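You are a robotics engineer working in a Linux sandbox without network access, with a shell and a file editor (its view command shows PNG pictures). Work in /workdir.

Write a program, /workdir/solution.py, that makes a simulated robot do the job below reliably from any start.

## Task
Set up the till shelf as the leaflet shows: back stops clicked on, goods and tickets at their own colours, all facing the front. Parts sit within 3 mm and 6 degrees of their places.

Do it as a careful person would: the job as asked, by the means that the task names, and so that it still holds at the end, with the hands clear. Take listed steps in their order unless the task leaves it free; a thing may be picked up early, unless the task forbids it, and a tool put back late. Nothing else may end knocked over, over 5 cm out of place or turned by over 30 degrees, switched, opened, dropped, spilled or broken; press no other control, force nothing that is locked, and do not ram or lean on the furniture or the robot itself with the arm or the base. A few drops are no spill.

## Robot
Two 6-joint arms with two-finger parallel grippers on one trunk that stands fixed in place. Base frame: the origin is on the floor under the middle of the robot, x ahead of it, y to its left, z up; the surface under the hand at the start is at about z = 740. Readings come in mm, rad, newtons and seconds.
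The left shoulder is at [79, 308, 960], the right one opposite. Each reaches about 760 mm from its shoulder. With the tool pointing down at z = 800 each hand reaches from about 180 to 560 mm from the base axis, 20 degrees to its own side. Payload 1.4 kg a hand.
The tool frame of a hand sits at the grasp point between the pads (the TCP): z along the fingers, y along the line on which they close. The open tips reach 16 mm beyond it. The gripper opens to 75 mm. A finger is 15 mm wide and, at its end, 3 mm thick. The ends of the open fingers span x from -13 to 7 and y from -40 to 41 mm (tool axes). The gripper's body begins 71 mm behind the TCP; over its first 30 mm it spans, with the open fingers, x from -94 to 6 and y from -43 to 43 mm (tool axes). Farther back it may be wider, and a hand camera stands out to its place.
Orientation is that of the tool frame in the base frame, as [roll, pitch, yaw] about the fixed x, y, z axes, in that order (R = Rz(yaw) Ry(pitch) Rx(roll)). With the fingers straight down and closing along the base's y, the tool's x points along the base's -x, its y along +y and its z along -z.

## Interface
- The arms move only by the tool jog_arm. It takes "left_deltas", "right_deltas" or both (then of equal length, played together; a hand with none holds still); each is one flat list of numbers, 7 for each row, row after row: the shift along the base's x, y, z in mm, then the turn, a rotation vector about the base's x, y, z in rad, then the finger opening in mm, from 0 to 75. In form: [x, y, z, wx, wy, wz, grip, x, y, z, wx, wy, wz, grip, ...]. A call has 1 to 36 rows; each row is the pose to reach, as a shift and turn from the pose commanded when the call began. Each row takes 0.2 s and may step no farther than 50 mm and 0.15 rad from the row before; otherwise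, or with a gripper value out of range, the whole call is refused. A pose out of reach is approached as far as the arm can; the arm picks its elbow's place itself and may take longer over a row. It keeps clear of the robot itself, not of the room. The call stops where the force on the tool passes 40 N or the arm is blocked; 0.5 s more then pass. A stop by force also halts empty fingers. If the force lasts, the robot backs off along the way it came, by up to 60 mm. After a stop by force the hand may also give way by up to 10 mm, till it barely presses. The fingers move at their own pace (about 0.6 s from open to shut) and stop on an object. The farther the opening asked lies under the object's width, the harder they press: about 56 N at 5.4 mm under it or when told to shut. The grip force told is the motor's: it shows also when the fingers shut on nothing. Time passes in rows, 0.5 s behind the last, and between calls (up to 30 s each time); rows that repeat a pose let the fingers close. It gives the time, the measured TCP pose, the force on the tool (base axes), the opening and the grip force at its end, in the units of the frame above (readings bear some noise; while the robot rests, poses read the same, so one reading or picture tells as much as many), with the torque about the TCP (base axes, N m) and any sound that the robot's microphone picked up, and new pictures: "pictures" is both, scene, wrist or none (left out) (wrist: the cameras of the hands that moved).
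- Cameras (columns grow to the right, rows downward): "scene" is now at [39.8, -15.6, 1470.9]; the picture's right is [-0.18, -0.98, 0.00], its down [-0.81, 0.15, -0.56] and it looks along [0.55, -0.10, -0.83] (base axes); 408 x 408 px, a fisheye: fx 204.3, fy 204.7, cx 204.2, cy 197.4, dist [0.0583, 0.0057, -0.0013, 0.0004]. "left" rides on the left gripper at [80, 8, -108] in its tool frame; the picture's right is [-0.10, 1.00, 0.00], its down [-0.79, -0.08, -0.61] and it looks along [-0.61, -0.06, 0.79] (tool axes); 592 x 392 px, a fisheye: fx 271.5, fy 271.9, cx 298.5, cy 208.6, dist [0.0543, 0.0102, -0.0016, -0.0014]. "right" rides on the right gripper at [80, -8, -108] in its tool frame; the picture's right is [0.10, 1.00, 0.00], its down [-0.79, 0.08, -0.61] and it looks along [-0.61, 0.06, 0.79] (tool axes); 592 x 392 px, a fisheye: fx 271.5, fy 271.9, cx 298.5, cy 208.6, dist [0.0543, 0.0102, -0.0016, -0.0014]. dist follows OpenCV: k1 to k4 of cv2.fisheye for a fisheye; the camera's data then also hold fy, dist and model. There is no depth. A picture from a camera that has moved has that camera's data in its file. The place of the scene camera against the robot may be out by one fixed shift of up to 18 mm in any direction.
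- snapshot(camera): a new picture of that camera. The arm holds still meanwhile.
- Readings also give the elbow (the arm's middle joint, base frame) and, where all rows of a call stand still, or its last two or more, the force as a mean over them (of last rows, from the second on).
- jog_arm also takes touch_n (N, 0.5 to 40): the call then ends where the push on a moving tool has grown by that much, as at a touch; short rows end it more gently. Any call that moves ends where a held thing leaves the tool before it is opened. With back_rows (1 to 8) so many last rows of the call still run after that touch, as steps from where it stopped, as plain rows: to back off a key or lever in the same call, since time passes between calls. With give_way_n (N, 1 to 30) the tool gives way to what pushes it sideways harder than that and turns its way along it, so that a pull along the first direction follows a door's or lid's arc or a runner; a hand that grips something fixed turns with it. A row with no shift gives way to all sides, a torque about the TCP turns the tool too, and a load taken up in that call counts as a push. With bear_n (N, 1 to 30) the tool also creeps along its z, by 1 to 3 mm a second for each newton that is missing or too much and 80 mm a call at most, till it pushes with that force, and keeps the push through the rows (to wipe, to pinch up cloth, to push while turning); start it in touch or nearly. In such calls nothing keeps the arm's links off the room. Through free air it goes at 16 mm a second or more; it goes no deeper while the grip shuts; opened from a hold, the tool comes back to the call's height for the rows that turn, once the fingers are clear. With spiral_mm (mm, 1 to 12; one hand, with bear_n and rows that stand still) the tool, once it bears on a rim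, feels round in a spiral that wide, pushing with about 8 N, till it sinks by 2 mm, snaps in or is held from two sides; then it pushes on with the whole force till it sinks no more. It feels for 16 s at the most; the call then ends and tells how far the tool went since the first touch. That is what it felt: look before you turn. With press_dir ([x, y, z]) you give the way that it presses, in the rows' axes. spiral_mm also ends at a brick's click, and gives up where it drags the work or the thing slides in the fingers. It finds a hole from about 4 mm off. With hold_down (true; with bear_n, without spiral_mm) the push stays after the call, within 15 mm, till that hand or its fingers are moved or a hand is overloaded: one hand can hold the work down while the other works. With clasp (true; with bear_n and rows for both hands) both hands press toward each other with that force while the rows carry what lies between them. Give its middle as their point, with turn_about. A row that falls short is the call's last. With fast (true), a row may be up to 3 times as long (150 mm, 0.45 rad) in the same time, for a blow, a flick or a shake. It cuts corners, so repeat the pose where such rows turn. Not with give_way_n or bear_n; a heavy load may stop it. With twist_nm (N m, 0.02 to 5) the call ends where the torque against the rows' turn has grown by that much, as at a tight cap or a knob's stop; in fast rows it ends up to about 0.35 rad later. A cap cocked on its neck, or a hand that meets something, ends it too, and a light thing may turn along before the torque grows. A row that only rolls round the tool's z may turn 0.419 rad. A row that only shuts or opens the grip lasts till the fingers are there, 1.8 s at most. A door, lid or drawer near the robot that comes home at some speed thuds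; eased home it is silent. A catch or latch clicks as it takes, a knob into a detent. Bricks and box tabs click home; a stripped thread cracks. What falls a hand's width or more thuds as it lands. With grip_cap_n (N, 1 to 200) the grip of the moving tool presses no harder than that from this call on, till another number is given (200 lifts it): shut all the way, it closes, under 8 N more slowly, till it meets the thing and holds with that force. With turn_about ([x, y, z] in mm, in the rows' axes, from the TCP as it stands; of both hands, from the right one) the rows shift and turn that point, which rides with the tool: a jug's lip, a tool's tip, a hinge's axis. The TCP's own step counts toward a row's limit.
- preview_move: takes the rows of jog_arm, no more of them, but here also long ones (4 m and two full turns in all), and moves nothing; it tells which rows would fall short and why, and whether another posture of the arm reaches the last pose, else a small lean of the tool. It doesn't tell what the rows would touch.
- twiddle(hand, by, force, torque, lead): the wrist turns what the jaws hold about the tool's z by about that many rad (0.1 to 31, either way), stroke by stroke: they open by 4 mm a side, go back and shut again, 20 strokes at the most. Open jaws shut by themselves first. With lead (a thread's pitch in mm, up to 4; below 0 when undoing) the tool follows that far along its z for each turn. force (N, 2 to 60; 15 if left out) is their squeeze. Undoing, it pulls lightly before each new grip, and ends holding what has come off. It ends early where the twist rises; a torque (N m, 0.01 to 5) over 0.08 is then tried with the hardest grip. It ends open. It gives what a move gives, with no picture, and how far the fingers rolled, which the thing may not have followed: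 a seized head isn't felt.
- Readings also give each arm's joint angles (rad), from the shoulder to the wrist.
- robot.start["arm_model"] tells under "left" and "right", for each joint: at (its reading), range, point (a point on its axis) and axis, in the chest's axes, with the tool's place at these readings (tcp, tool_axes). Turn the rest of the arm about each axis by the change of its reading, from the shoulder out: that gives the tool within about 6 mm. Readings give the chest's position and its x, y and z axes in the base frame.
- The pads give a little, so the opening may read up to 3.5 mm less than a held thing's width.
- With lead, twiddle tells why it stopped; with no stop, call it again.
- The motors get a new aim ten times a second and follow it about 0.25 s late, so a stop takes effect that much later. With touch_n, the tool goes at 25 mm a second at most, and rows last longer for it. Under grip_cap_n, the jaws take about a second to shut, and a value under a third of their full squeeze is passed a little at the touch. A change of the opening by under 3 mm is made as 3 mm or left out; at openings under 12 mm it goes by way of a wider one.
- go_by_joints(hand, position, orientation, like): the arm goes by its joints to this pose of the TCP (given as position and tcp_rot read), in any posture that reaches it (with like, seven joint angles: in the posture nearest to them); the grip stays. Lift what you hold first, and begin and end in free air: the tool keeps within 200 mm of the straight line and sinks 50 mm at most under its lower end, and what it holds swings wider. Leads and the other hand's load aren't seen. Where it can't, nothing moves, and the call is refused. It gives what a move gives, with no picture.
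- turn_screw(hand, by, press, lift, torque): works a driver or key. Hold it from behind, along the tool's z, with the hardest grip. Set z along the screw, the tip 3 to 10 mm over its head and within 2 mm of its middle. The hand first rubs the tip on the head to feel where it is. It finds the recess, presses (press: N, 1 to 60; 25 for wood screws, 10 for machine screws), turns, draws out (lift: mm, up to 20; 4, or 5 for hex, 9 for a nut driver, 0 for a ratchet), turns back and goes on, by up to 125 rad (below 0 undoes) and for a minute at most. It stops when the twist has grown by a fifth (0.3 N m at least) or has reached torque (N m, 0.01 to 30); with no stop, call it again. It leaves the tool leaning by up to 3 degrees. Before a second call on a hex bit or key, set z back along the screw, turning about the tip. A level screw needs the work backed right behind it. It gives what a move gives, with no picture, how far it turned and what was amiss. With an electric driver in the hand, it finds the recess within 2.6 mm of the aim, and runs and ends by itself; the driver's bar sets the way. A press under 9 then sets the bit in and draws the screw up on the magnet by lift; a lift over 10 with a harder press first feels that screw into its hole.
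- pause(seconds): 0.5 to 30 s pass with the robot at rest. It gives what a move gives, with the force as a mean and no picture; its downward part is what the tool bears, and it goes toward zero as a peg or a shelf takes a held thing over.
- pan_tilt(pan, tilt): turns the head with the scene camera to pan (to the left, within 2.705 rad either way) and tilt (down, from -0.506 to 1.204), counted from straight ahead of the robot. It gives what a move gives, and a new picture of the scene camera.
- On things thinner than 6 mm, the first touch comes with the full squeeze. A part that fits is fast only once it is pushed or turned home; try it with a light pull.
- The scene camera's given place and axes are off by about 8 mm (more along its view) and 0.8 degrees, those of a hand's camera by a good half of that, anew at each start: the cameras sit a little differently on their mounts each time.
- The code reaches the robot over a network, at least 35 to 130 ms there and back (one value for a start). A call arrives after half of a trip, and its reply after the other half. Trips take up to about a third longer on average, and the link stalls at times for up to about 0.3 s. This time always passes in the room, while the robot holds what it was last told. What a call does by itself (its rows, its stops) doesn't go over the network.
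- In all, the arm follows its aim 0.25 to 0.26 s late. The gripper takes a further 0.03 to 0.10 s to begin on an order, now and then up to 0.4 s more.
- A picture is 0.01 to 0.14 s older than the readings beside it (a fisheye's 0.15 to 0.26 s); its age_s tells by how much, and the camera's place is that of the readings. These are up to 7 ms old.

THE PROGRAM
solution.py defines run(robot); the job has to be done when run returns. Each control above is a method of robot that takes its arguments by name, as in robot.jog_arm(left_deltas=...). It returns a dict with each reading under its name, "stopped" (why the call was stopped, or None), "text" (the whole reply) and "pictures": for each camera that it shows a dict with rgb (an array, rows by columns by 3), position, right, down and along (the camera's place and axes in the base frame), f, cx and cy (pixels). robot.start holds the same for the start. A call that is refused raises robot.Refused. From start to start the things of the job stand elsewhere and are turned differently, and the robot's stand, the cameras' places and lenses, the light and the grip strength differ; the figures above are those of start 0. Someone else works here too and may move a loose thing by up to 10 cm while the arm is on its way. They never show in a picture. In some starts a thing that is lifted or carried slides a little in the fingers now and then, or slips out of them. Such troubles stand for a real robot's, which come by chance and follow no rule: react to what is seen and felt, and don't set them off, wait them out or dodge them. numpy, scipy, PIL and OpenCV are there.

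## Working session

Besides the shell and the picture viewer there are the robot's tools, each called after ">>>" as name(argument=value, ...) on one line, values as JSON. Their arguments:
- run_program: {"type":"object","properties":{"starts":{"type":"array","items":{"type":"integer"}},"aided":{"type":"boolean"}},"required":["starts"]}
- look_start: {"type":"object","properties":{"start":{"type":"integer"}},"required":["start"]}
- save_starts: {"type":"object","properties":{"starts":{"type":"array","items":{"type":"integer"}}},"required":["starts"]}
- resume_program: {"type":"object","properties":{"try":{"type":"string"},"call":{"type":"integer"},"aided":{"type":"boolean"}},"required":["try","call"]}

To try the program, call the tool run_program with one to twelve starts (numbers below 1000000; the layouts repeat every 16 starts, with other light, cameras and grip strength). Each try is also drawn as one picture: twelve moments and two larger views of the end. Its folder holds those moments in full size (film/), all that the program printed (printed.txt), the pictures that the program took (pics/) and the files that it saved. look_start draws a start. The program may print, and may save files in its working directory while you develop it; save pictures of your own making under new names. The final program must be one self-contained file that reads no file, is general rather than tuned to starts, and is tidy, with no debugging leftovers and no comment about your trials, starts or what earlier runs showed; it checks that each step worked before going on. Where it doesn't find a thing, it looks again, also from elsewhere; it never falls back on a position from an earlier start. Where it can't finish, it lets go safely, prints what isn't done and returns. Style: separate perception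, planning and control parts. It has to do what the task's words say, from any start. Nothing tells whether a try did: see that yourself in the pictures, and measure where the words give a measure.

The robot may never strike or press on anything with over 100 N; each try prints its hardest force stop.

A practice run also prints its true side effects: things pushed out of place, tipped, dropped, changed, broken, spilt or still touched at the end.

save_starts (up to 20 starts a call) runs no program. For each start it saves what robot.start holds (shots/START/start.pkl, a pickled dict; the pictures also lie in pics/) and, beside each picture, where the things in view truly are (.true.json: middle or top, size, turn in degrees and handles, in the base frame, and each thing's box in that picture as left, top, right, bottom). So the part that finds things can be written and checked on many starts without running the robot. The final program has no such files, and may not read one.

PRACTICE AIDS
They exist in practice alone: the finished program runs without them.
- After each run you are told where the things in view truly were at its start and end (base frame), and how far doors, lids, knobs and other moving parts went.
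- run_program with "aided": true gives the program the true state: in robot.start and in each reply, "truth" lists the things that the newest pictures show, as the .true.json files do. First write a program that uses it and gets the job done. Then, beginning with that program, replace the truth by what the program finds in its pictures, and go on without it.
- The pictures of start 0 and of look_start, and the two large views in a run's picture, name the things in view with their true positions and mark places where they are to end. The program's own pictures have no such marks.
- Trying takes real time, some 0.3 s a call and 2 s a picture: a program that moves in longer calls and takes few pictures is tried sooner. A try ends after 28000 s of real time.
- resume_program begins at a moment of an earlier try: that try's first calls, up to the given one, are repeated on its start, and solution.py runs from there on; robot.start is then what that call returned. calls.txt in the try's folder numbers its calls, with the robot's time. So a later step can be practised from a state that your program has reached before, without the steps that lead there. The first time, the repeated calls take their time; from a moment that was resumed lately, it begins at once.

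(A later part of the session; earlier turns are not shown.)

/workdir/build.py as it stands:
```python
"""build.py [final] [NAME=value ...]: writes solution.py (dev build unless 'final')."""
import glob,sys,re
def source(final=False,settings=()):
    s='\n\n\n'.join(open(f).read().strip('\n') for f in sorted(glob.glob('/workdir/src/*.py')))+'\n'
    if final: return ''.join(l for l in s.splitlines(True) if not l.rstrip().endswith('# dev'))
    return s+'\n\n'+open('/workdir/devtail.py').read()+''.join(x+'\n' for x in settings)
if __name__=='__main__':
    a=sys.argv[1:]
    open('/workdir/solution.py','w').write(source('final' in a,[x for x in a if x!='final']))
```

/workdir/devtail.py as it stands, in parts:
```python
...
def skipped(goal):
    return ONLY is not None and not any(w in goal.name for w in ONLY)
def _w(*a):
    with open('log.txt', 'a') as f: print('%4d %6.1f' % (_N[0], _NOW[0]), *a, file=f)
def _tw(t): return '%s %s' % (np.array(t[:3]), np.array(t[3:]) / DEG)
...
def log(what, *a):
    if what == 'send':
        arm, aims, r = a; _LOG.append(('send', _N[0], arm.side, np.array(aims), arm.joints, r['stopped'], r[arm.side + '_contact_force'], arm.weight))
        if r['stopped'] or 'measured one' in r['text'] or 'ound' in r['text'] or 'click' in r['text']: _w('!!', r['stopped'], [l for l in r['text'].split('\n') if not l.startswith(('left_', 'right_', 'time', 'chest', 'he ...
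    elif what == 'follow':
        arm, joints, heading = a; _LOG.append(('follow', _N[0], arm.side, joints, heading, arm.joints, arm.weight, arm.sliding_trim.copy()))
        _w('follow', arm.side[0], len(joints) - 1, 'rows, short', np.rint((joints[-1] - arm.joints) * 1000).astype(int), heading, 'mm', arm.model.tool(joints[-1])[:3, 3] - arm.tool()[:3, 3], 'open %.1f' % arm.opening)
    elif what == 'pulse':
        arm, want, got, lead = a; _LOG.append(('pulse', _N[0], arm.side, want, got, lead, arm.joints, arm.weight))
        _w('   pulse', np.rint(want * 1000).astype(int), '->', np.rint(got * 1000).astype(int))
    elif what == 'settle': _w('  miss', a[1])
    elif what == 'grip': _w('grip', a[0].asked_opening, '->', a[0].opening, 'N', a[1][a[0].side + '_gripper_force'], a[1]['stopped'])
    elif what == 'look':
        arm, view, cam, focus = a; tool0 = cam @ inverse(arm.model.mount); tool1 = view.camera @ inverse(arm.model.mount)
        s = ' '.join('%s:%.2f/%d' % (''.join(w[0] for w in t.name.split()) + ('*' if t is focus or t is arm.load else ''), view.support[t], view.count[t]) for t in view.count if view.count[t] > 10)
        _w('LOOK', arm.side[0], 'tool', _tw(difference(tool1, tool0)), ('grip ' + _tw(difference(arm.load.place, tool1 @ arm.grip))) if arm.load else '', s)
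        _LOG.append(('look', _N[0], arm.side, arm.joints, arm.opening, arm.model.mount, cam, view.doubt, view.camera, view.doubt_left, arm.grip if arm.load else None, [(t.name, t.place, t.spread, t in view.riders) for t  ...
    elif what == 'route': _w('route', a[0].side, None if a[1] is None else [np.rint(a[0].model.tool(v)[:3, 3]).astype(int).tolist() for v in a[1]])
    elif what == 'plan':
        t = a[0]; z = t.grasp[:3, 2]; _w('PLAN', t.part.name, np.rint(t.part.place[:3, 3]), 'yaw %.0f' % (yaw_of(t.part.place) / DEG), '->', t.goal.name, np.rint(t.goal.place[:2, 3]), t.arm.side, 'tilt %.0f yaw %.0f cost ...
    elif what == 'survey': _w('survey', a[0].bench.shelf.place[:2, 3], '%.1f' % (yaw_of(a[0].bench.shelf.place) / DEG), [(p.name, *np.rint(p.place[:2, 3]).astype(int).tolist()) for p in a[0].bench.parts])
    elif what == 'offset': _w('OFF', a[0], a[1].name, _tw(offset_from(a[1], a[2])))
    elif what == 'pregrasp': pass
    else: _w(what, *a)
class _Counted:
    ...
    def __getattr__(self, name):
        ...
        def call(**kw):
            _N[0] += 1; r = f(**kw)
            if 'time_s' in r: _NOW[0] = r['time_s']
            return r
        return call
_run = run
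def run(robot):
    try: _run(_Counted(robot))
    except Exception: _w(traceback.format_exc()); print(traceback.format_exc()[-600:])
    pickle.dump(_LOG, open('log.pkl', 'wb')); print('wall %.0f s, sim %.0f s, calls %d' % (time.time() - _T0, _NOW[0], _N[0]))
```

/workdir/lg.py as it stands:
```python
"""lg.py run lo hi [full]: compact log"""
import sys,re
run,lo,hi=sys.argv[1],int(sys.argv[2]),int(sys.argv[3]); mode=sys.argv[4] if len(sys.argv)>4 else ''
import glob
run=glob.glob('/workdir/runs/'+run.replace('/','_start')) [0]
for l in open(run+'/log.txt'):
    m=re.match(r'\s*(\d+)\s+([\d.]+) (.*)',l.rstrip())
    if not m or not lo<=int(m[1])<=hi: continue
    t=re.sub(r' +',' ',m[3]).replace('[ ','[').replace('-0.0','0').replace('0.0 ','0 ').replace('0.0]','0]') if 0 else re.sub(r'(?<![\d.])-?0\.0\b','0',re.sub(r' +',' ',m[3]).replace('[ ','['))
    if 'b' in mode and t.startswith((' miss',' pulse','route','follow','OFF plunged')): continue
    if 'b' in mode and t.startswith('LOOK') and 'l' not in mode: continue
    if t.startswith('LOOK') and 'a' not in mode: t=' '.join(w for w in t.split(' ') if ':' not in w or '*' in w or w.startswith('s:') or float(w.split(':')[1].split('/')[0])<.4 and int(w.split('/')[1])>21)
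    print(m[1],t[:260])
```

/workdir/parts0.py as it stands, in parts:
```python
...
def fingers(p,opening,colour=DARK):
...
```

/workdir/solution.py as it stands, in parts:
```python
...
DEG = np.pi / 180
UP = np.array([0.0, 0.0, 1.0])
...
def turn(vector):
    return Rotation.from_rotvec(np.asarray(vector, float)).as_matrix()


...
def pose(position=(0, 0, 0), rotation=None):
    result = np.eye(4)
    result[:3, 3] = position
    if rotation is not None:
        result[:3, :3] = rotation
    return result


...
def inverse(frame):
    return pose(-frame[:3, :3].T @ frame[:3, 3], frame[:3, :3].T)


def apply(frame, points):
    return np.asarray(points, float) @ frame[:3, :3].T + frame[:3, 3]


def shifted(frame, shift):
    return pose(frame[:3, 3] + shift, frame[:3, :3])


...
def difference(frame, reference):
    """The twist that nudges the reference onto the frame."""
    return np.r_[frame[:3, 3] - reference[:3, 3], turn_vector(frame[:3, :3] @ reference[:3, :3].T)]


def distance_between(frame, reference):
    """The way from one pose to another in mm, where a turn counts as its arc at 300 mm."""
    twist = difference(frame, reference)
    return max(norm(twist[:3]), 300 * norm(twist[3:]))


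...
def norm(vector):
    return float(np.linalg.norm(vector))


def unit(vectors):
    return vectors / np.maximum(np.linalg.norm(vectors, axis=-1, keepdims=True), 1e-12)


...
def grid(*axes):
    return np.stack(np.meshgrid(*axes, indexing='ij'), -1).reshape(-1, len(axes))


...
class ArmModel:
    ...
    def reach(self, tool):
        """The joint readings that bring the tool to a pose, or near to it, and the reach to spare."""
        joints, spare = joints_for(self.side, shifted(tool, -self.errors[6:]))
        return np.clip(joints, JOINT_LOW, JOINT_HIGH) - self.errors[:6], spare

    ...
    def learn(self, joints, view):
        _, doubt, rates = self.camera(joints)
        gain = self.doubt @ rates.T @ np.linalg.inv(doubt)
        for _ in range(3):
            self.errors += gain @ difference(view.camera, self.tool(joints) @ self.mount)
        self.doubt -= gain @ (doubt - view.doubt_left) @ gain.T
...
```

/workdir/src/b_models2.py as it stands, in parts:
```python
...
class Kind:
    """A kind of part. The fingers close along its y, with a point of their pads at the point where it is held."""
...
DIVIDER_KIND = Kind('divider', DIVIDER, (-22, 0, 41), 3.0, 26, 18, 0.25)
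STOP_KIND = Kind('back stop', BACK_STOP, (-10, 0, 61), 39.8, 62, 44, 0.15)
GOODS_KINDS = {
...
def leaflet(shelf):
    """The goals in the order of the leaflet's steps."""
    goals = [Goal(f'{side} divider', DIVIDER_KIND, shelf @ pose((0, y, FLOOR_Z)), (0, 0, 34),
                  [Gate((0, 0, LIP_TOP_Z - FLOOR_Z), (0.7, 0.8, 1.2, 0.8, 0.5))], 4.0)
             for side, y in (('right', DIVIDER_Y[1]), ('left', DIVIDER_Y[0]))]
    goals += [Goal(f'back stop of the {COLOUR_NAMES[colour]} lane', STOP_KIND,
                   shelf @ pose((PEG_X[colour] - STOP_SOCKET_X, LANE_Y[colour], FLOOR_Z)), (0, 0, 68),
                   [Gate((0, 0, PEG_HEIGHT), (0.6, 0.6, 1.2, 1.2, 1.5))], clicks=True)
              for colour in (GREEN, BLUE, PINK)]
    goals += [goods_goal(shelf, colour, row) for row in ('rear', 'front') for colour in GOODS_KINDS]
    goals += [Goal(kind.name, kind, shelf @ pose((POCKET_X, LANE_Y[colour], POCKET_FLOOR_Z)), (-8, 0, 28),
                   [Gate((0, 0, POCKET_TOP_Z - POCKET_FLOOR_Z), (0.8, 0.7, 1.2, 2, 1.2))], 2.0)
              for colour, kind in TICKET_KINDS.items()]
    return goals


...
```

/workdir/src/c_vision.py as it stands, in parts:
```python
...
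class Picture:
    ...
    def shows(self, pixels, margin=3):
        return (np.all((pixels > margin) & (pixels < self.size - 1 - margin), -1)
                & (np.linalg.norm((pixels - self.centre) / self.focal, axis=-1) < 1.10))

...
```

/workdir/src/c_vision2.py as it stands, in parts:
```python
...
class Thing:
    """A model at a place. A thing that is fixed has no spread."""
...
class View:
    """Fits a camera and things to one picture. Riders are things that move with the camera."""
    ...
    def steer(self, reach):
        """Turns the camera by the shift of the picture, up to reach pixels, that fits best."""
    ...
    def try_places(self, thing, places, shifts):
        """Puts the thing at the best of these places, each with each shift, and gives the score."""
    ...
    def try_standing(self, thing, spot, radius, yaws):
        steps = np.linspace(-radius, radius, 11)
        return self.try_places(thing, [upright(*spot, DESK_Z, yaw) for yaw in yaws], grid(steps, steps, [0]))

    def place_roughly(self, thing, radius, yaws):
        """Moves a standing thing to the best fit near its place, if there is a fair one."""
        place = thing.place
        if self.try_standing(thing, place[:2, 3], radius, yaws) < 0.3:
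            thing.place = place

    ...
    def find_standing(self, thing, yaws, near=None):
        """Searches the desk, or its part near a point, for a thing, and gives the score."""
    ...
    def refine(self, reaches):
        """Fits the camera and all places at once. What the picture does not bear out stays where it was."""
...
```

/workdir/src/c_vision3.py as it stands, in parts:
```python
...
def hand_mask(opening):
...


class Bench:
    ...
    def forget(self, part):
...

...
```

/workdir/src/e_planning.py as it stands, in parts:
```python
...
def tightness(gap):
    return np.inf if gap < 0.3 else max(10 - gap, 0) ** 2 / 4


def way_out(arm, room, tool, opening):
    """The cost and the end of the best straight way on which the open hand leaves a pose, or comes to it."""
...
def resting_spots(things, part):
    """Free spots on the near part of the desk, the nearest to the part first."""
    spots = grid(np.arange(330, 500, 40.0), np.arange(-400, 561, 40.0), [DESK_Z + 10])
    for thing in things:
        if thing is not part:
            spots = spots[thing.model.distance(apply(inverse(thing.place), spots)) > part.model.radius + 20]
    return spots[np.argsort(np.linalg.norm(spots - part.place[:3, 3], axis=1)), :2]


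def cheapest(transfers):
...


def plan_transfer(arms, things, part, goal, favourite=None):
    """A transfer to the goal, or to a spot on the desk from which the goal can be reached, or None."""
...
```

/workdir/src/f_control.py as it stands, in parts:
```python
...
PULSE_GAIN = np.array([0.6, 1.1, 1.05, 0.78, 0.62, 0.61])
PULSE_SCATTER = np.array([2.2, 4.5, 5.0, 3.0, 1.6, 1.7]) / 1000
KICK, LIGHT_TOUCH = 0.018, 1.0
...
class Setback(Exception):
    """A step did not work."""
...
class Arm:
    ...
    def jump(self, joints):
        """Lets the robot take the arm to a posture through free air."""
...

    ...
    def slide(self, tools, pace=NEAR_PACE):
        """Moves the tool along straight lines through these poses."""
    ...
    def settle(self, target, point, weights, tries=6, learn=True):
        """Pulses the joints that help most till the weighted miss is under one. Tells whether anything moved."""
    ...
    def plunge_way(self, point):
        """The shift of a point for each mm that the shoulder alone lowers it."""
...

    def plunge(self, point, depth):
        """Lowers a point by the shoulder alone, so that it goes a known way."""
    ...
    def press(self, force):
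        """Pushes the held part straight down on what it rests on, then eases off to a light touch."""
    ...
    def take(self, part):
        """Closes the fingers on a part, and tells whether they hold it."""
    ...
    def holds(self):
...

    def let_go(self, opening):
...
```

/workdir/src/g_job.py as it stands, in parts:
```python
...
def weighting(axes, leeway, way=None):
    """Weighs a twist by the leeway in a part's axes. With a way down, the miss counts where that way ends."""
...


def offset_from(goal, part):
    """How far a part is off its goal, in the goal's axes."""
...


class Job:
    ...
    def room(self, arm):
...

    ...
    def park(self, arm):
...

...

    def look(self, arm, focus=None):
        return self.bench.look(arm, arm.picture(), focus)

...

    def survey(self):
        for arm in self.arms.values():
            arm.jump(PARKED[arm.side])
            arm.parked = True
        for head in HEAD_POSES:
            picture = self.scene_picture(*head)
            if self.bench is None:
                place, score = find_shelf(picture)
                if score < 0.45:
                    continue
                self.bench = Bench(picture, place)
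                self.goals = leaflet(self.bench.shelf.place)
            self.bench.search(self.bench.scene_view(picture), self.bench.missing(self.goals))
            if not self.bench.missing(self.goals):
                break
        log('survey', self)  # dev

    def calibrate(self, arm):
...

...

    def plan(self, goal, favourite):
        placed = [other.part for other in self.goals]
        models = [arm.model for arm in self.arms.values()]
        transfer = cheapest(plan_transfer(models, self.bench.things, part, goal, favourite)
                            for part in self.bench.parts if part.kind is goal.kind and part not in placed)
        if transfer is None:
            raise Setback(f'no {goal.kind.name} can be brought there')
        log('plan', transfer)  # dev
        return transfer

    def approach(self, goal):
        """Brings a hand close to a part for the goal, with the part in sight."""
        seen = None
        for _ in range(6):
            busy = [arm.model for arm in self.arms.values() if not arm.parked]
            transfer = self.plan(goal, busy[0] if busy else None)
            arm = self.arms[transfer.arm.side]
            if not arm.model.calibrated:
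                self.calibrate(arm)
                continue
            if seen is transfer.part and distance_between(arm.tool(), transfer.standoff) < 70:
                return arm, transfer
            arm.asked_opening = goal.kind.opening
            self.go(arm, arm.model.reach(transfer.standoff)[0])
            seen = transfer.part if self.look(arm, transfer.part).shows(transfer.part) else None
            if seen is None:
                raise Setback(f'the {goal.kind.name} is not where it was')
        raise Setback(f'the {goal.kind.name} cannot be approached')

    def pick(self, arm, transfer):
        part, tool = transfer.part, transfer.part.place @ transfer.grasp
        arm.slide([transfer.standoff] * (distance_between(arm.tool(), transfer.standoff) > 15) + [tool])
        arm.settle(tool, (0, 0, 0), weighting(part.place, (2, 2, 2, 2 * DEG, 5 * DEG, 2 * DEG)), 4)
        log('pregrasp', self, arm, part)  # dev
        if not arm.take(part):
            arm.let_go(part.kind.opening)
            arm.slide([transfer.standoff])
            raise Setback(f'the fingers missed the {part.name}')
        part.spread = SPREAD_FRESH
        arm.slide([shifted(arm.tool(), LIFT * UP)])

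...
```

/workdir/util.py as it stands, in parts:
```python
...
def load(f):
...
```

```bash
cd /workdir; cat > tmp/ed.py <<'E'
def sub(f,a,b,n=1):
    f='/workdir/'+(f if '/' in f or f.endswith('.py') else 'src/'+f+'.py')
    s=open(f).read(); assert s.count(a)>=1,(f,a); assert n==0 or s.count(a)==1,('many',f,a); open(f,'w').write(s.replace(a,b))
def between(f,a,b,new):
    """replaces from the start of a up to (not including) b"""
    f='/workdir/'+(f if '/' in f or f.endswith('.py') else 'src/'+f+'.py')
    s=open(f).read(); i=s.index(a); j=s.index(b,i+1) if b else len(s); open(f,'w').write(s[:i]+new+s[j:])
E
python - <<'E'
import sys; sys.path.insert(0,'tmp')
from ed import *
between('c_vision3','    def look(self',None,'''    def seek(self, view, part):
        """Searches around the place where the view lacks a part. Tells whether it found a better one."""
        place = part.place
        if part in view.riders:
            tool, steps = view.riders[0].place, np.arange(-14, 15, 2.0)
            hold = apply(place, part.kind.hold)
            places = [pose(hold, turn(angle * tool[:3, 1])) @ pose(-hold) @ place for angle in np.arange(-5, 6) * 6 * DEG]
            score = view.try_places(part, places, grid(steps, [0], steps) @ tool[:3, :3].T)
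        elif part.spread is SPREAD_STANDING or part.spread is SPREAD_GUESSED:
            yaws = np.arange(-60, 61, 12) * DEG
            score = view.try_standing(part, place[:2, 3], 16, yaws)
            if score < 0.45:
                view.find_standing(part, yaws[::2], place[:3, 3])
                score = view.try_standing(part, part.place[:2, 3], 8, yaws)
        else:
            score = view.try_places(part, [place], grid(np.arange(-6, 7, 2.0), np.arange(-6, 7, 1.0), [0]))
        if score < 0.3:
            part.place = place
        return score >= 0.3

    def look(self, arm, picture, focus=None):
        """Fits a hand camera's picture, and updates the arm's model, its grip and the places of the parts."""
        camera, doubt, _ = arm.model.camera(arm.joints)
        riders = [Thing('hand', hand_mask(round(arm.opening)), arm.tool())] + [arm.load] * bool(arm.load)
        sights = {thing: apply(inverse(camera) @ thing.place, thing.model.centre) for thing in self.things}
        things = [thing for thing, sight in sights.items() if thing is not arm.load and norm(sight) < 620
                  and sight[2] + thing.model.radius > 0.4 * norm(sight)]
        near = sorted((part for part in self.parts if part in things and norm(sights[part]) < 420),
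                      key=lambda part: norm(sights[part]))
        view = View(picture, camera, doubt, things, riders)
        if not arm.model.calibrated:
            view.steer(66)
            view.refine((12, 10, 8, 6))
        for part in near:
            if part.spread is SPREAD_GUESSED:
                view.place_roughly(part, 14, np.arange(-48, 49, 12) * DEG)
        view.refine((8, 6, 4, 3, 2, 1.5))
        doubtful = [part for part in near if part.spread is SPREAD_STANDING and view.count.get(part, 0) > 60
                    and view.support[part] < 0.2]
        doubtful += [part for part in {arm.load, focus} - {None, *doubtful} if view.support.get(part, 1) < 0.55]
        before = {part: part.place for part in doubtful}
        if [part for part in doubtful if self.seek(view, part)]:
            view.refine((4, 3, 2, 1.5))
            for part in doubtful:
                log('sought', part, before[part], view)  # dev
                if not view.shows(part):
                    part.place = before[part]
        log('look', arm, view, camera, focus)  # dev
        if any(view.shows(thing) for thing in things):
            arm.model.learn(arm.joints, view)
            arm.model.calibrated |= view.shows(self.shelf)
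        if arm.load:
            arm.grip = arm.model.mount @ inverse(view.camera) @ arm.load.place
        for part in near:
            if part.spread is SPREAD_GUESSED and view.shows(part):
                part.spread = SPREAD_STANDING
        return view
''')
sub('e_planning',"    return np.inf if gap < 0.3 else max(10 - gap, 0) ** 2 / 4","    return np.inf if gap < -0.8 else max(10 - gap, 0) ** 2 / 4 + 10 * max(0.5 - gap, 0)")
sub('e_planning',"np.arange(-400, 561, 40.0)","np.arange(-480, 721, 40.0)")
sub('b_models2',"(0.7, 0.8, 1.2, 0.8, 0.5))], 4.0)","(0.7, 0.8, 1.8, 1.6, 0.5))], 4.0)")
sub('b_models2',"STOP_KIND = Kind('back stop', BACK_STOP, (-10, 0, 61), 39.8, 62, 44, 0.15)","STOP_KIND = Kind('back stop', BACK_STOP, (-10, 0, 62), 39.8, 62, 44, 0.15)")
sub('f_control',"[2.2, 4.5, 5.0, 3.0, 1.6, 1.7]","[2.2, 6.5, 5.0, 3.0, 1.6, 1.7]")
sub('devtail.py',"""        if r['stopped'] or 'measured one' in r['text'] or 'ound' in r['text'] or 'click' in r['text']: _w('!!', r['stopped'], [l for l in r['text'].split('\\n') if not l.startswith(('left_', 'right_', 'time', 'chest', 'head'))])
""","")
sub('devtail.py',"""            if 'time_s' in r: _NOW[0] = r['time_s']
""","""            if 'time_s' in r: _NOW[0] = r['time_s']
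            odd = [l for l in r.get('text', '').split('\\n') if l and not l.startswith(('left_', 'right_', 'time', 'chest', 'head', 'left joints allow', 'right joints allow', 'stops so far', 'mean force'))]
            if odd and name != 'snapshot' and name != 'pan_tilt': _w('!!', odd)
""")
sub('devtail.py',"print(traceback.format_exc()[-600:])","print(traceback.format_exc()[-200:])")
sub('devtail.py',"    elif what == 'pregrasp': pass","    elif what == 'sought': _w('SOUGHT', a[0].name, _tw(difference(a[0].place, a[1])), 'support %.2f' % a[2].support.get(a[0], -1))")
between('g_job','    def plan(self',None,'''    def plan(self, goal, favourite):
        placed = [other.part for other in self.goals]
        models = [arm.model for arm in self.arms.values()]
        transfer = cheapest(plan_transfer(models, self.bench.things, part, goal, favourite)
                            for part in self.bench.parts if part.kind is goal.kind and part not in placed)
        if transfer is None:
            raise Setback(f'no {goal.kind.name} can be brought there')
        log('plan', transfer)  # dev
        return transfer

    def approach(self, goal):
        """Brings a hand close to a part for the goal, with the part in sight."""
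        seen = None
        for _ in range(6):
            busy = [arm.model for arm in self.arms.values() if not arm.parked]
            transfer = self.plan(goal, busy[0] if busy else None)
            arm = self.arms[transfer.arm.side]
            if not arm.model.calibrated:
                self.calibrate(arm)
                continue
            if seen is transfer.part and distance_between(arm.tool(), transfer.standoff) < 45:
                return arm, transfer
            arm.asked_opening = goal.kind.opening
            self.go(arm, arm.model.reach(transfer.standoff)[0])
            seen = transfer.part if self.look(arm, transfer.part).shows(transfer.part) else None
            if seen is None:
                self.bench.forget(transfer.part)
                raise Setback(f'the {goal.kind.name} is not where it was')
        raise Setback(f'the {goal.kind.name} cannot be approached')

    def pick(self, arm, transfer):
        part = transfer.part
        weights = weighting(part.place, (2, 2, 2, 2 * DEG, 5 * DEG, 2 * DEG))
        arm.slide([transfer.standoff] * (distance_between(arm.tool(), transfer.standoff) > 15)
                  + [part.place @ transfer.grasp])
        self.look(arm, part)
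        if distance_between(arm.tool(), part.place @ transfer.grasp) > 35:
            raise Setback(f'the {part.name} has been moved')
        arm.settle(part.place @ transfer.grasp, (0, 0, 0), weights, 4)
        if not arm.take(part):
            raise Setback(f'the fingers missed the {part.name}')
        part.spread = SPREAD_FRESH
        arm.slide([shifted(arm.tool(), LIFT * UP)])

    # ---- setting a part down

    def line_up(self, arm, goal, gate):
        """Brings the held part to where a plunge takes it through the gate."""
        passage = goal.at(gate.offset)
        way = arm.plunge_way(passage[:3, 3])
        weights = weighting(passage, np.insert(gate.leeway, 2, 3.0), way)
        for attempt in range(4):
            tool = shifted(passage, -GATE_HOVER * way) @ inverse(arm.grip)
            if distance_between(arm.tool(), tool) > 14 and attempt == 0:
                arm.slide([tool])
            if not arm.settle(tool, arm.grip[:3, 3], weights) and attempt > 0:
                return
            self.look(arm)

    def pass_gate(self, arm, goal, gate):
        part, height = arm.load, gate.offset[2]
        for _ in range(5):
            self.line_up(arm, goal, gate)
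            arm.plunge(part.place[:3, 3], offset_from(goal, part)[2] - height + GATE_DEPTH)
            log('offset', 'plunged', goal, part)  # dev
            self.look(arm)
            log('offset', 'seen', goal, part)  # dev
            if offset_from(goal, part)[2] < (height - 1.5 if height else 1.2):
                return
        raise Setback(f'the {part.name} does not go in')

    def seat(self, arm, goal):
        part = arm.load
        if offset_from(goal, part)[2] > 1.5:
            arm.slide([goal.at((0, 0, -0.5)) @ inverse(arm.grip)], 6)
            log('offset', 'lowered', goal, part)  # dev
        if goal.clicks:
            for force in (10, 16, 22):
                arm.press(force)
                self.look(arm)  # dev
                log('offset', f'pressed {force}', goal, part)  # dev
                arm.plunge(part.place[:3, 3], -8)  # dev
                self.look(arm)  # dev
                log('offset', 'pulled', goal, part)  # dev
                if offset_from(goal, part)[2] > 3: arm.plunge(part.place[:3, 3], offset_from(goal, part)[2] + 2)  # dev
        arm.press(goal.push)
        self.look(arm)
        log('offset', 'seated', goal, part)  # dev

    def withdraw(self, arm):
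        """Takes the open hand straight away from what is between its fingers."""
        _, away = way_out(arm.model, self.room(arm), arm.tool(), round(arm.asked_opening))
        arm.slide([shifted(arm.tool(), STANDOFF * unit(UP - arm.tool()[:3, 2])) if away is None else away])

    def put(self, arm, goal):
        part = arm.load
        self.go(arm, arm.model.reach(goal.at(goal.hover) @ inverse(arm.grip))[0])
        self.look(arm)
        for gate in goal.gates:
            self.pass_gate(arm, goal, gate)
        self.seat(arm, goal)
        arm.let_go(part.kind.release)
        part.spread = SPREAD_FRESH
        self.withdraw(arm)
        self.look(arm, part)
        log('offset', 'left', goal, part)  # dev
        part.spread = SPREAD_STANDING if goal not in self.goals else SPREAD_SLOTTED
        goal.part = part

    # ---- the whole

    def recover(self):
        for arm in self.arms.values():
            if arm.holds():
                raise RuntimeError('holds')
            if arm.load:
                self.bench.forget(arm.load)
                arm.let_go(arm.load.kind.opening)
            if not arm.parked:
                self.withdraw(arm)
                self.park(arm)
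        self.survey()

    def fill(self, goal):
        for _ in range(2):
            try:
                while goal.part is None:
                    arm, transfer = self.approach(goal)
                    self.pick(arm, transfer)
                    self.put(arm, transfer.goal)
                return
            except Setback as setback:
                log('SETBACK', setback)  # dev
                print(f'{goal.name}: {setback}')
                self.recover()

    def do(self):
        for arm in self.arms.values():
            arm.jump(PARKED[arm.side])
            arm.parked = True
        self.survey()
        for goal in self.goals:
            if skipped(goal): continue  # dev
            self.fill(goal)
        for arm in self.arms.values():
            self.park(arm)


def run(robot):
    Job(robot).do()
''')
sub('g_job','''    def survey(self):
        for arm in self.arms.values():
            arm.jump(PARKED[arm.side])
            arm.parked = True
''','''    def survey(self):
''')
E
python build.py; python -c "
import solution"
```

```text
(no output)
```

>>> run_program(starts=[0,1,5])

```text
start 0: the program ran to its end; ended at 870 s after 638 calls; force stops 1, the hardest at 44 N; side effects: ts goods10 on the floor; ts goods11 on the floor; ts goods10 broken; ts goods11 broken; ts shelf is still touched; ts ticket0 is still touched; picture: runs/018_start0/film.png
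truly, at the start (base frame, mm): shelf divider middle [540.0, 153.0, 775.0], turned -90.0 degrees; shelf divider middle [540.0, 107.0, 775.0], turned -90.0 degrees; bubble mix bottle middle [539.0, -269.0, 801.0], turned -85.0 degrees; bubble mix bottle middle [639.0, -370.0, 801.0], turned -102.0 degrees; pink price ticket middle [585.0, 225.0, 769.0], turned -90.0 degrees; cotton bud box middle [637.0, -256.0, 799.0], turned -115.0 degrees; cotton bud box middle [435.0, -390.0, 799.0], turned -98.0 degrees; blue price ticket middle [465.0, 225.0, 769.0], turned -90.0 degrees; hand gel bottle middle [465.0, -243.0, 803.0], turned -109.0 degrees; hand gel bottle middle [540.0, -378.0, 803.0], turned -106.0 degrees; green price ticket middle [525.0, 225.0, 769.0], turned -90.0 degrees; back stop middle [443.0, 295.0, 774.0], turned -82.0 degrees; back stop middle [540.0, 312.0, 774.0], turned -81.0 degrees; back stop middle [727.0, 272.0, 774.0], turned -95.0 degrees; till shelf middle [534.0, -50.0, 774.0], turned -90.0 degrees
truly, at the end (base frame, mm): shelf divider middle [541.0, -3.0, 791.0], turned -90.0 degrees; shelf divider middle [540.0, -85.0, 791.0], turned -90.0 degrees; bubble mix bottle middle [544.0, 28.0, 825.0], turned -93.0 degrees; bubble mix bottle middle [491.0, 27.0, 825.0], turned -139.0 degrees; pink price ticket middle [455.0, 28.0, 807.0], turned -92.0 degrees; cotton bud box middle [-17.0, -638.0, 18.0], turned -36.0 degrees; cotton bud box middle [66.0, -654.0, 18.0], turned -39.0 degrees; blue price ticket middle [450.0, -43.0, 769.0], turned -90.0 degrees; hand gel bottle middle [486.0, -120.0, 827.0], turned -93.0 degrees; hand gel bottle middle [526.0, -119.0, 827.0], turned -91.0 degrees; green price ticket middle [446.0, -120.0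, 769.0], turned -90.0 degrees; back stop middle [553.0, -43.0, 798.0], turned -90.0 degrees; till shelf middle [535.0, -50.0, 774.0], turned -90.0 degrees; leaflet middle [843.0, -94.0, 873.0], turned -77.0 degrees
rear blue box: the fingers missed the blue box
rear blue box: the blue box is not where it was
front blue box: the fingers missed the blue box
front blue box: the blue box is not where it was
pink ticket: the left arm was stopped: stopped in row 3 (left hand): the force on the tool passed its limit at 44 N (the readings are from after the stop); the commanded pose is now the measured one
oal)
    ~~~~~~~~~^^^^^^
  File "solution.py", line 1626, in fill
    self.recover()
    ~~~~~~~~~~~~^^
  File "solution.py", line 1606, in recover
    raise RuntimeError('holds')
RuntimeError: holds

wall 2039 s, sim 870 s, calls 638

start 1: the program ran to its end; ended at 783 s after 573 calls; force stops 0; side effects: ts goods10 on the floor; ts goods11 on the floor; ts goods10 broken; ts goods11 broken; ts ticket2 is still touched; picture: runs/018_start1/film.png
truly, at the start (base frame, mm): shelf divider middle [540.0, 103.0, 775.0], turned -90.0 degrees; shelf divider middle [540.0, 57.0, 775.0], turned -90.0 degrees; bubble mix bottle middle [561.0, -310.0, 801.0], turned -85.0 degrees; bubble mix bottle middle [690.0, -368.0, 801.0], turned -86.0 degrees; pink price ticket middle [585.0, 175.0, 769.0], turned -90.0 degrees; cotton bud box middle [716.0, -191.0, 799.0], turned -89.0 degrees; cotton bud box middle [440.0, -405.0, 799.0], turned -59.0 degrees; blue price ticket middle [465.0, 175.0, 769.0], turned -90.0 degrees; hand gel bottle middle [404.0, -278.0, 803.0], turned -114.0 degrees; hand gel bottle middle [536.0, -414.0, 803.0], turned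 -83.0 degrees; green price ticket middle [525.0, 175.0, 769.0], turned -90.0 degrees; back stop middle [363.0, 213.0, 774.0], turned -60.0 degrees; back stop middle [516.0, 283.0, 774.0], turned -106.0 degrees; back stop middle [689.0, 176.0, 774.0], turned -105.0 degrees; till shelf middle [534.0, -100.0, 774.0], turned -90.0 degrees
truly, at the end (base frame, mm): shelf divider middle [540.0, -53.0, 791.0], turned -90.0 degrees; bubble mix bottle middle [542.0, -23.0, 825.0], turned -89.0 degrees; bubble mix bottle middle [491.0, -23.0, 825.0], turned -90.0 degrees; pink price ticket middle [585.0, 175.0, 769.0], turned -90.0 degrees; cotton bud box middle [173.0, -901.0, 18.0], turned -18.0 degrees; cotton bud box middle [109.0, -767.0, 18.0], turned 26.0 degrees; blue price ticket middle [449.0, -93.0, 769.0], turned -90.0 degrees; hand gel bottle middle [485.0, -171.0, 827.0], turned -90.0 degrees; hand gel bottle middle [526.0, -170.0, 827.0], turned -92.0 degrees; green price ticket middle [448.0, -169.0, 781.0], turned -87.0 degrees; back stop middle [552.0, -93.0, 798.0], turned -90.0 degrees; back stop middle [580.0, -23.0, 798.0], turned -90.0 degrees; till shelf middle [534.0, -100.0, 774.0], turned -90.0 degrees; leaflet middle [876.0, -206.0, 873.0], turned -96.0 degrees
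rear blue box: the fingers missed the blue box
rear blue box: the blue box is not where it was
front blue box: the fingers missed the blue box
front blue box: the blue box is not where it was
green ticket: the green ticket does not go in
oal)
    ~~~~~~~~~^^^^^^
  File "solution.py", line 1626, in fill
    self.recover()
    ~~~~~~~~~~~~^^
  File "solution.py", line 1606, in recover
    raise RuntimeError('holds')
RuntimeError: holds

wall 1649 s, sim 783 s, calls 573

start 5: the program ran to its end; ended at 555 s after 439 calls; force stops 0; side effects: ts goods10 on the floor; ts goods11 on the floor; ts goods10 broken; ts goods11 broken; ts goods01 is still touched; picture: runs/018_start5/film.png
truly, at the start (base frame, mm): shelf divider middle [490.0, 503.0, 775.0], turned -90.0 degrees; shelf divider middle [490.0, 457.0, 775.0], turned -90.0 degrees; bubble mix bottle middle [490.0, 143.0, 801.0], turned -100.0 degrees; bubble mix bottle middle [667.0, -4.0, 801.0], turned -93.0 degrees; pink price ticket middle [535.0, 575.0, 769.0], turned -90.0 degrees; cotton bud box middle [655.0, 231.0, 799.0], turned -66.0 degrees; cotton bud box middle [481.0, 22.0, 799.0], turned -69.0 degrees; blue price ticket middle [415.0, 575.0, 769.0], turned -90.0 degrees; hand gel bottle middle [305.0, 195.0, 803.0], turned -64.0 degrees; hand gel bottle middle [401.0, 116.0, 803.0], turned -103.0 degrees; green price ticket middle [475.0, 575.0, 769.0], turned -90.0 degrees; back stop middle [332.0, 690.0, 774.0], turned -115.0 degrees; back stop middle [605.0, 558.0, 774.0], turned -56.0 degrees; back stop middle [647.0, 643.0, 774.0], turned -59.0 degrees; till shelf middle [484.0, 300.0, 774.0], turned -90.0 degrees
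truly, at the end (base frame, mm): shelf divider middle [488.0, 350.0, 791.0], turned -89.0 degrees; shelf divider middle [490.0, 270.0, 791.0], turned -89.0 degrees; bubble mix bottle middle [431.0, 379.0, 799.0], turned -127.0 degrees; bubble mix bottle middle [445.0, 385.0, 887.0], turned -90.0 degrees; pink price ticket middle [535.0, 575.0, 769.0], turned -90.0 degrees; blue price ticket middle [415.0, 575.0, 769.0], turned -90.0 degrees; hand gel bottle middle [476.0, 232.0, 827.0], turned -88.0 degrees; hand gel bottle middle [435.0, 232.0, 827.0], turned -88.0 degrees; green price ticket middle [475.0, 575.0, 769.0], turned -90.0 degrees; back stop middle [527.0, 381.0, 798.0], turned -89.0 degrees; back stop middle [507.0, 233.0, 798.0], turned -88.0 degrees; back stop middle [501.0, 310.0, 798.0], turned -89.0 degrees; till shelf middle [483.0, 303.0, 774.0], turned -89.0 degrees; leaflet middle [824.0, 280.0, 873.0], turned -89.0 degrees
back stop of the pink lane: the back stop is not where it was
rear blue box: the fingers missed the blue box
rear blue box: the blue box is not where it was
front blue box: the fingers missed the blue box
front blue box: the blue box is not where it was
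front pink bottle: the pink bottle is not where it was
front pink bottle: the pink bottle does not go in
oal)
    ~~~~~~~~~^^^^^^
  File "solution.py", line 1626, in fill
    self.recover()
    ~~~~~~~~~~~~^^
  File "solution.py", line 1606, in recover
    raise RuntimeError('holds')
RuntimeError: holds

wall 1267 s, sim 555 s, calls 439
```

View /workdir/runs/018_start0/film.png

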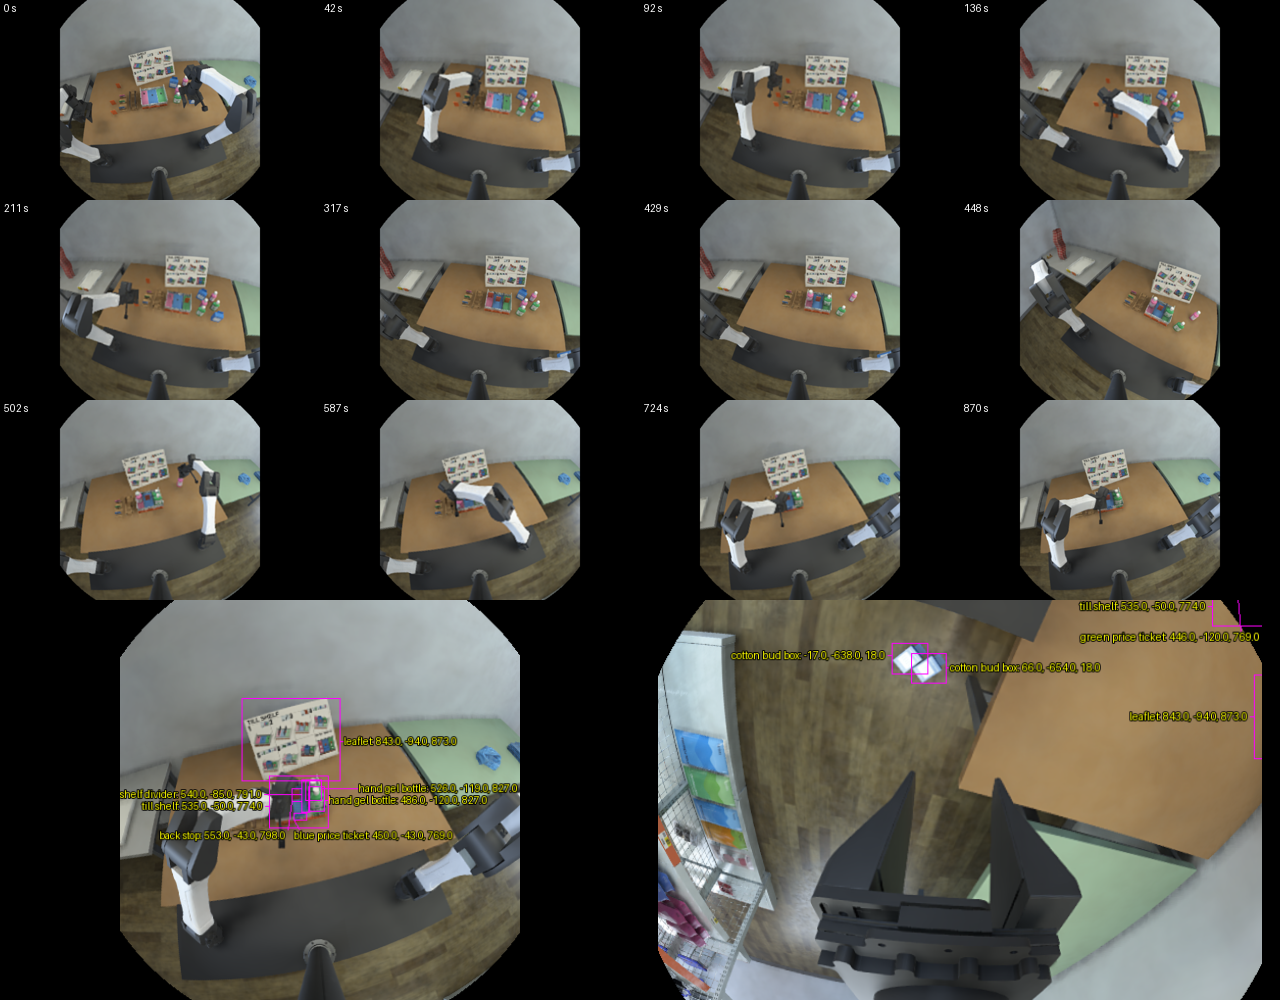

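```bash
cd /workdir; grep -h '!!' runs/018_start*/log.txt | cut -c12- | sed 's/[0-9.-]\+/N/g' | sort | uniq -c | sort -rn | cut -c1-260 | head -20; python lg.py 018/0 70 330 b | grep -v '^[0-9]* PLAN.*desk\|!! ..left mean\|mean' | cut -c1-150 | awk '!/PLAN/ || $0!=last {print} {last=$0}' | head -120
```

```text
      9  !! ['heard: snap']
      6  !! ['heard: crack']
      3  !! ['heard: thud']
      2  !! ['heard: thud, thud']
      1  !! ['stopped in row N (left hand): the force on the tool passed its limit at N N (the readings are from after the stop); the commanded pose is now the measured one']
      1  !! ['heard: thud, thud, thud']
73 grip 0 -> 38.9 N 56.3 None
80 OFF seen desk [-1.1 -0.1 -0.2] [0.7 0.8 -0.3]
82 OFF seated desk [-1.1 -0.1 0] [0.7 0.8 -0.2]
83 grip 44.0 -> 43.9 N 0 None
85 OFF left desk [-1.0 -0.2 -0.4] [-0.1 -0.3 0]
85 PLAN back stop [369.0 120.0 740.0] yaw -1 -> back stop of the green lane [547.0 -113.0] right tilt 20 yaw 0 cost 22.6
88 PLAN back stop [369.0 119.0 740.0] yaw -1 -> back stop of the green lane [547.0 -113.0] right tilt 25 yaw 0 cost 16.2
90 PLAN back stop [369.0 120.0 740.0] yaw 0 -> back stop of the green lane [547.0 -113.0] right tilt 25 yaw 0 cost 16.2
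93 grip 0 -> 38.8 N 56.6 None
116 OFF seen back stop of the green lane [0.3 -0.5 9.0] [-0.3 -0.7 0.7]
125 OFF seen back stop of the green lane [-0.3 0 8.3] [-0.2 -0.7 0.8]
126 OFF lowered back stop of the green lane [0.4 0.9 3.3] [-0.1 -0.5 0.3]
128 OFF pressed 10 back stop of the green lane [-0.1 0.4 2.2] [0 -0.3 0.4]
130 OFF pulled back stop of the green lane [0.7 0.6 10.0] [0.2 -0.9 0.1]
132 !! ['heard: snap']
133 OFF pressed 16 back stop of the green lane [0.1 0.1 1.1] [0 -0.7 0.2]
135 OFF pulled back stop of the green lane [0.1 0.1 1.1] [0 -1.2 0.3]
137 OFF pressed 22 back stop of the green lane [0.2 0.1 1.0] [-0.1 -1.4 0.1]
139 OFF pulled back stop of the green lane [0.3 0 0.9] [0 -1.4 0.1]
141 OFF seated back stop of the green lane [0.3 0.1 0.8] [0 -1.2 0.1]
142 grip 44.0 -> 43.8 N 0 None
144 OFF left back stop of the green lane [0 0.2 1.3] [-0.1 -0.9 0.1]
144 PLAN back stop [436.0 304.0 740.0] yaw 7 -> back stop of the blue lane [543.0 -36.0] left tilt 40 yaw 0 cost 26.3
147 PLAN back stop [436.0 304.0 740.0] yaw 8 -> back stop of the blue lane [543.0 -36.0] left tilt 40 yaw 0 cost 20.3
151 grip 0 -> 38.8 N 56.3 None
161 OFF seen back stop of the blue lane [0.2 0.1 6.2] [0 -0.2 -0.8]
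162 OFF lowered back stop of the blue lane [0.4 -0.1 2.9] [-0.3 -0.2 0.1]
164 OFF pressed 10 back stop of the blue lane [0.4 0.1 1.6] [-0.3 -0.3 -0.2]
166 OFF pulled back stop of the blue lane [0.6 -0.4 7.7] [-0.7 -0.4 -0.3]
169 OFF pressed 16 back stop of the blue lane [0.2 0.2 1.6] [-0.6 -0.6 -0.1]
171 OFF pulled back stop of the blue lane [0.7 -0.3 6.5] [-0.8 -0.5 0]
173 !! ['heard: snap']
174 OFF pressed 22 back stop of the blue lane [0.5 0 0.3] [-0.7 -0.8 -0.3]
176 OFF pulled back stop of the blue lane [0.4 -0.1 0.4] [-0.6 -0.9 -0.3]
178 OFF seated back stop of the blue lane [0.5 -0.1 0.3] [-0.6 -1.0 -0.3]
179 grip 44.0 -> 43.7 N 0 None
181 OFF left back stop of the blue lane [0.2 0 0.3] [-0.2 -0.7 0]
181 PLAN back stop [719.0 276.0 740.0] yaw -6 -> back stop of the pink lane [572.0 34.0] left tilt 45 yaw 0 cost 27.2
183 PLAN back stop [722.0 276.0 740.0] yaw -6 -> back stop of the pink lane [572.0 34.0] left tilt 45 yaw 0 cost 27.7
187 grip 0 -> 38.9 N 56.1 None
197 OFF seen back stop of the pink lane [0.2 0 5.2] [-0.2 0.1 0.3]
198 OFF lowered back stop of the pink lane [0.9 -0.1 3.6] [-0.1 -0.2 0]
200 OFF pressed 10 back stop of the pink lane [0.6 -0.3 1.2] [-0.5 -0.6 0]
202 OFF pulled back stop of the pink lane [0.5 -0.4 6.1] [-0.4 -0.7 0.1]
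204 !! ['heard: snap']
205 OFF pressed 16 back stop of the pink lane [-0.1 -0.2 -0.1] [-0.5 -0.6 0.4]
207 OFF pulled back stop of the pink lane [0 -0.4 0.4] [-0.4 -0.8 -0.3]
209 OFF pressed 22 back stop of the pink lane [-0.1 -0.5 0.2] [-0.4 -0.9 -0.5]
211 OFF pulled back stop of the pink lane [-0.3 -0.6 0.6] [-0.5 -1.2 -0.9]
213 OFF seated back stop of the pink lane [-0.3 -0.6 0.5] [-0.6 -1.4 -0.9]
214 grip 44.0 -> 43.9 N 0.1 None
216 OFF left back stop of the pink lane [-0.1 -0.3 0.1] [-0.5 -1.0 -0.5]
216 PLAN blue box [424.0 -383.0 740.0] yaw -7 -> rear blue box [512.0 -36.0] right tilt 35 yaw 0 cost 15.7
219 PLAN blue box [424.0 -383.0 740.0] yaw -8 -> rear blue box [512.0 -36.0] right tilt 35 yaw 0 cost 9.7
222 !! ['heard: crack']
222 grip 0 -> 42.7 N 49.2 None
222 SETBACK the fingers missed the blue box
227 survey [530.7 -42.8] -0.5 [('divider', 529, -78), ('divider', 528, 5), ('blue ticket', 457, 233), ('green ticket', 519, 232), ('pink ticket', 578,
227 PLAN blue box [424.0 -383.0 740.0] yaw -8 -> rear blue box [512.0 -36.0] right tilt 35 yaw 0 cost 9.7
228 !! ['heard: thud, thud']
229 SETBACK the blue box is not where it was
234 survey [530.7 -42.8] -0.5 [('divider', 529, -78), ('divider', 528, 5), ('blue ticket', 457, 233), ('green ticket', 519, 232), ('pink ticket', 578,
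234 PLAN green bottle [529.0 -371.0 740.0] yaw -16 -> rear green bottle [515.0 -113.0] right tilt 25 yaw 0 cost 6.0
236 PLAN green bottle [529.0 -372.0 740.0] yaw -16 -> rear green bottle [515.0 -113.0] right tilt 25 yaw 0 cost 6.0
239 grip 0 -> 22.8 N 56.1 None
247 OFF seen rear green bottle [-7.2 -2.1 48.6] [-0.8 1.1 0]
254 OFF seen rear green bottle [-8.7 -1.6 38.9] [-0.9 1.8 -0.5]
260 OFF seen rear green bottle [-0.2 1.3 0.6] [-0.4 0.4 0]
262 OFF seated rear green bottle [-0.1 1.3 0.6] [-0.4 0.3 -0.3]
263 grip 40.0 -> 39.8 N 0 None
265 OFF left rear green bottle [0.3 1.4 -0.2] [-0.2 -0.2 -0.4]
265 PLAN pink bottle [529.0 -262.0 740.0] yaw 5 -> rear pink bottle [534.0 34.0] right tilt 40 yaw 12 cost 7.8
267 PLAN pink bottle [529.0 -261.0 740.0] yaw 5 -> rear pink bottle [534.0 34.0] right tilt 40 yaw 12 cost 7.7
270 grip 0 -> 26.6 N 56.3 None
283 OFF seen rear pink bottle [-7.0 1.5 46.3] [-0.3 1.1 0.6]
287 OFF seen rear pink bottle [-6.2 -2.1 36.6] [-1.4 1.6 0.5]
292 OFF seen rear pink bottle [0.7 1.1 0.4] [-0.4 -0.2 0]
294 OFF seated rear pink bottle [0.6 1.2 0.3] [-0.4 0 0.1]
295 grip 44.0 -> 43.7 N 0 None
297 OFF left rear pink bottle [0.7 1.1 -0.2] [0.3 -0.1 0.1]
297 PLAN blue box [626.0 -249.0 740.0] yaw -26 -> front blue box [475.0 -35.0] right tilt 40 yaw 0 cost 12.1
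299 PLAN blue box [627.0 -249.0 740.0] yaw -25 -> front blue box [475.0 -35.0] right tilt 40 yaw 0 cost 12.0
305 !! ['heard: crack']
305 grip 0 -> 42.6 N 48.9 None
305 SETBACK the fingers missed the blue box
310 survey [530.7 -42.8] -0.5 [('divider', 529, -78), ('divider', 528, 6), ('blue ticket', 457, 232), ('green ticket', 518, 232), ('pink ticket', 578,
310 PLAN blue box [627.0 -250.0 740.0] yaw -25 -> front blue box [475.0 -35.0] right tilt 40 yaw 0 cost 12.1
311 !! ['heard: thud']
312 SETBACK the blue box is not where it was
323 survey [530.7 -42.8] -0.5 [('divider', 529, -78), ('divider', 528, 6), ('blue ticket', 457, 232), ('green ticket', 518, 232), ('pink ticket', 578,
323 PLAN green bottle [454.0 -234.0 740.0] yaw -19 -> front green bottle [476.0 -112.0] right tilt 20 yaw 0 cost 5.2
325 PLAN green bottle [455.0 -235.0 740.0] yaw -19 -> front green bottle [476.0 -112.0] right tilt 20 yaw 0 cost 5.2
328 grip 0 -> 22.8 N 55.6 None
```

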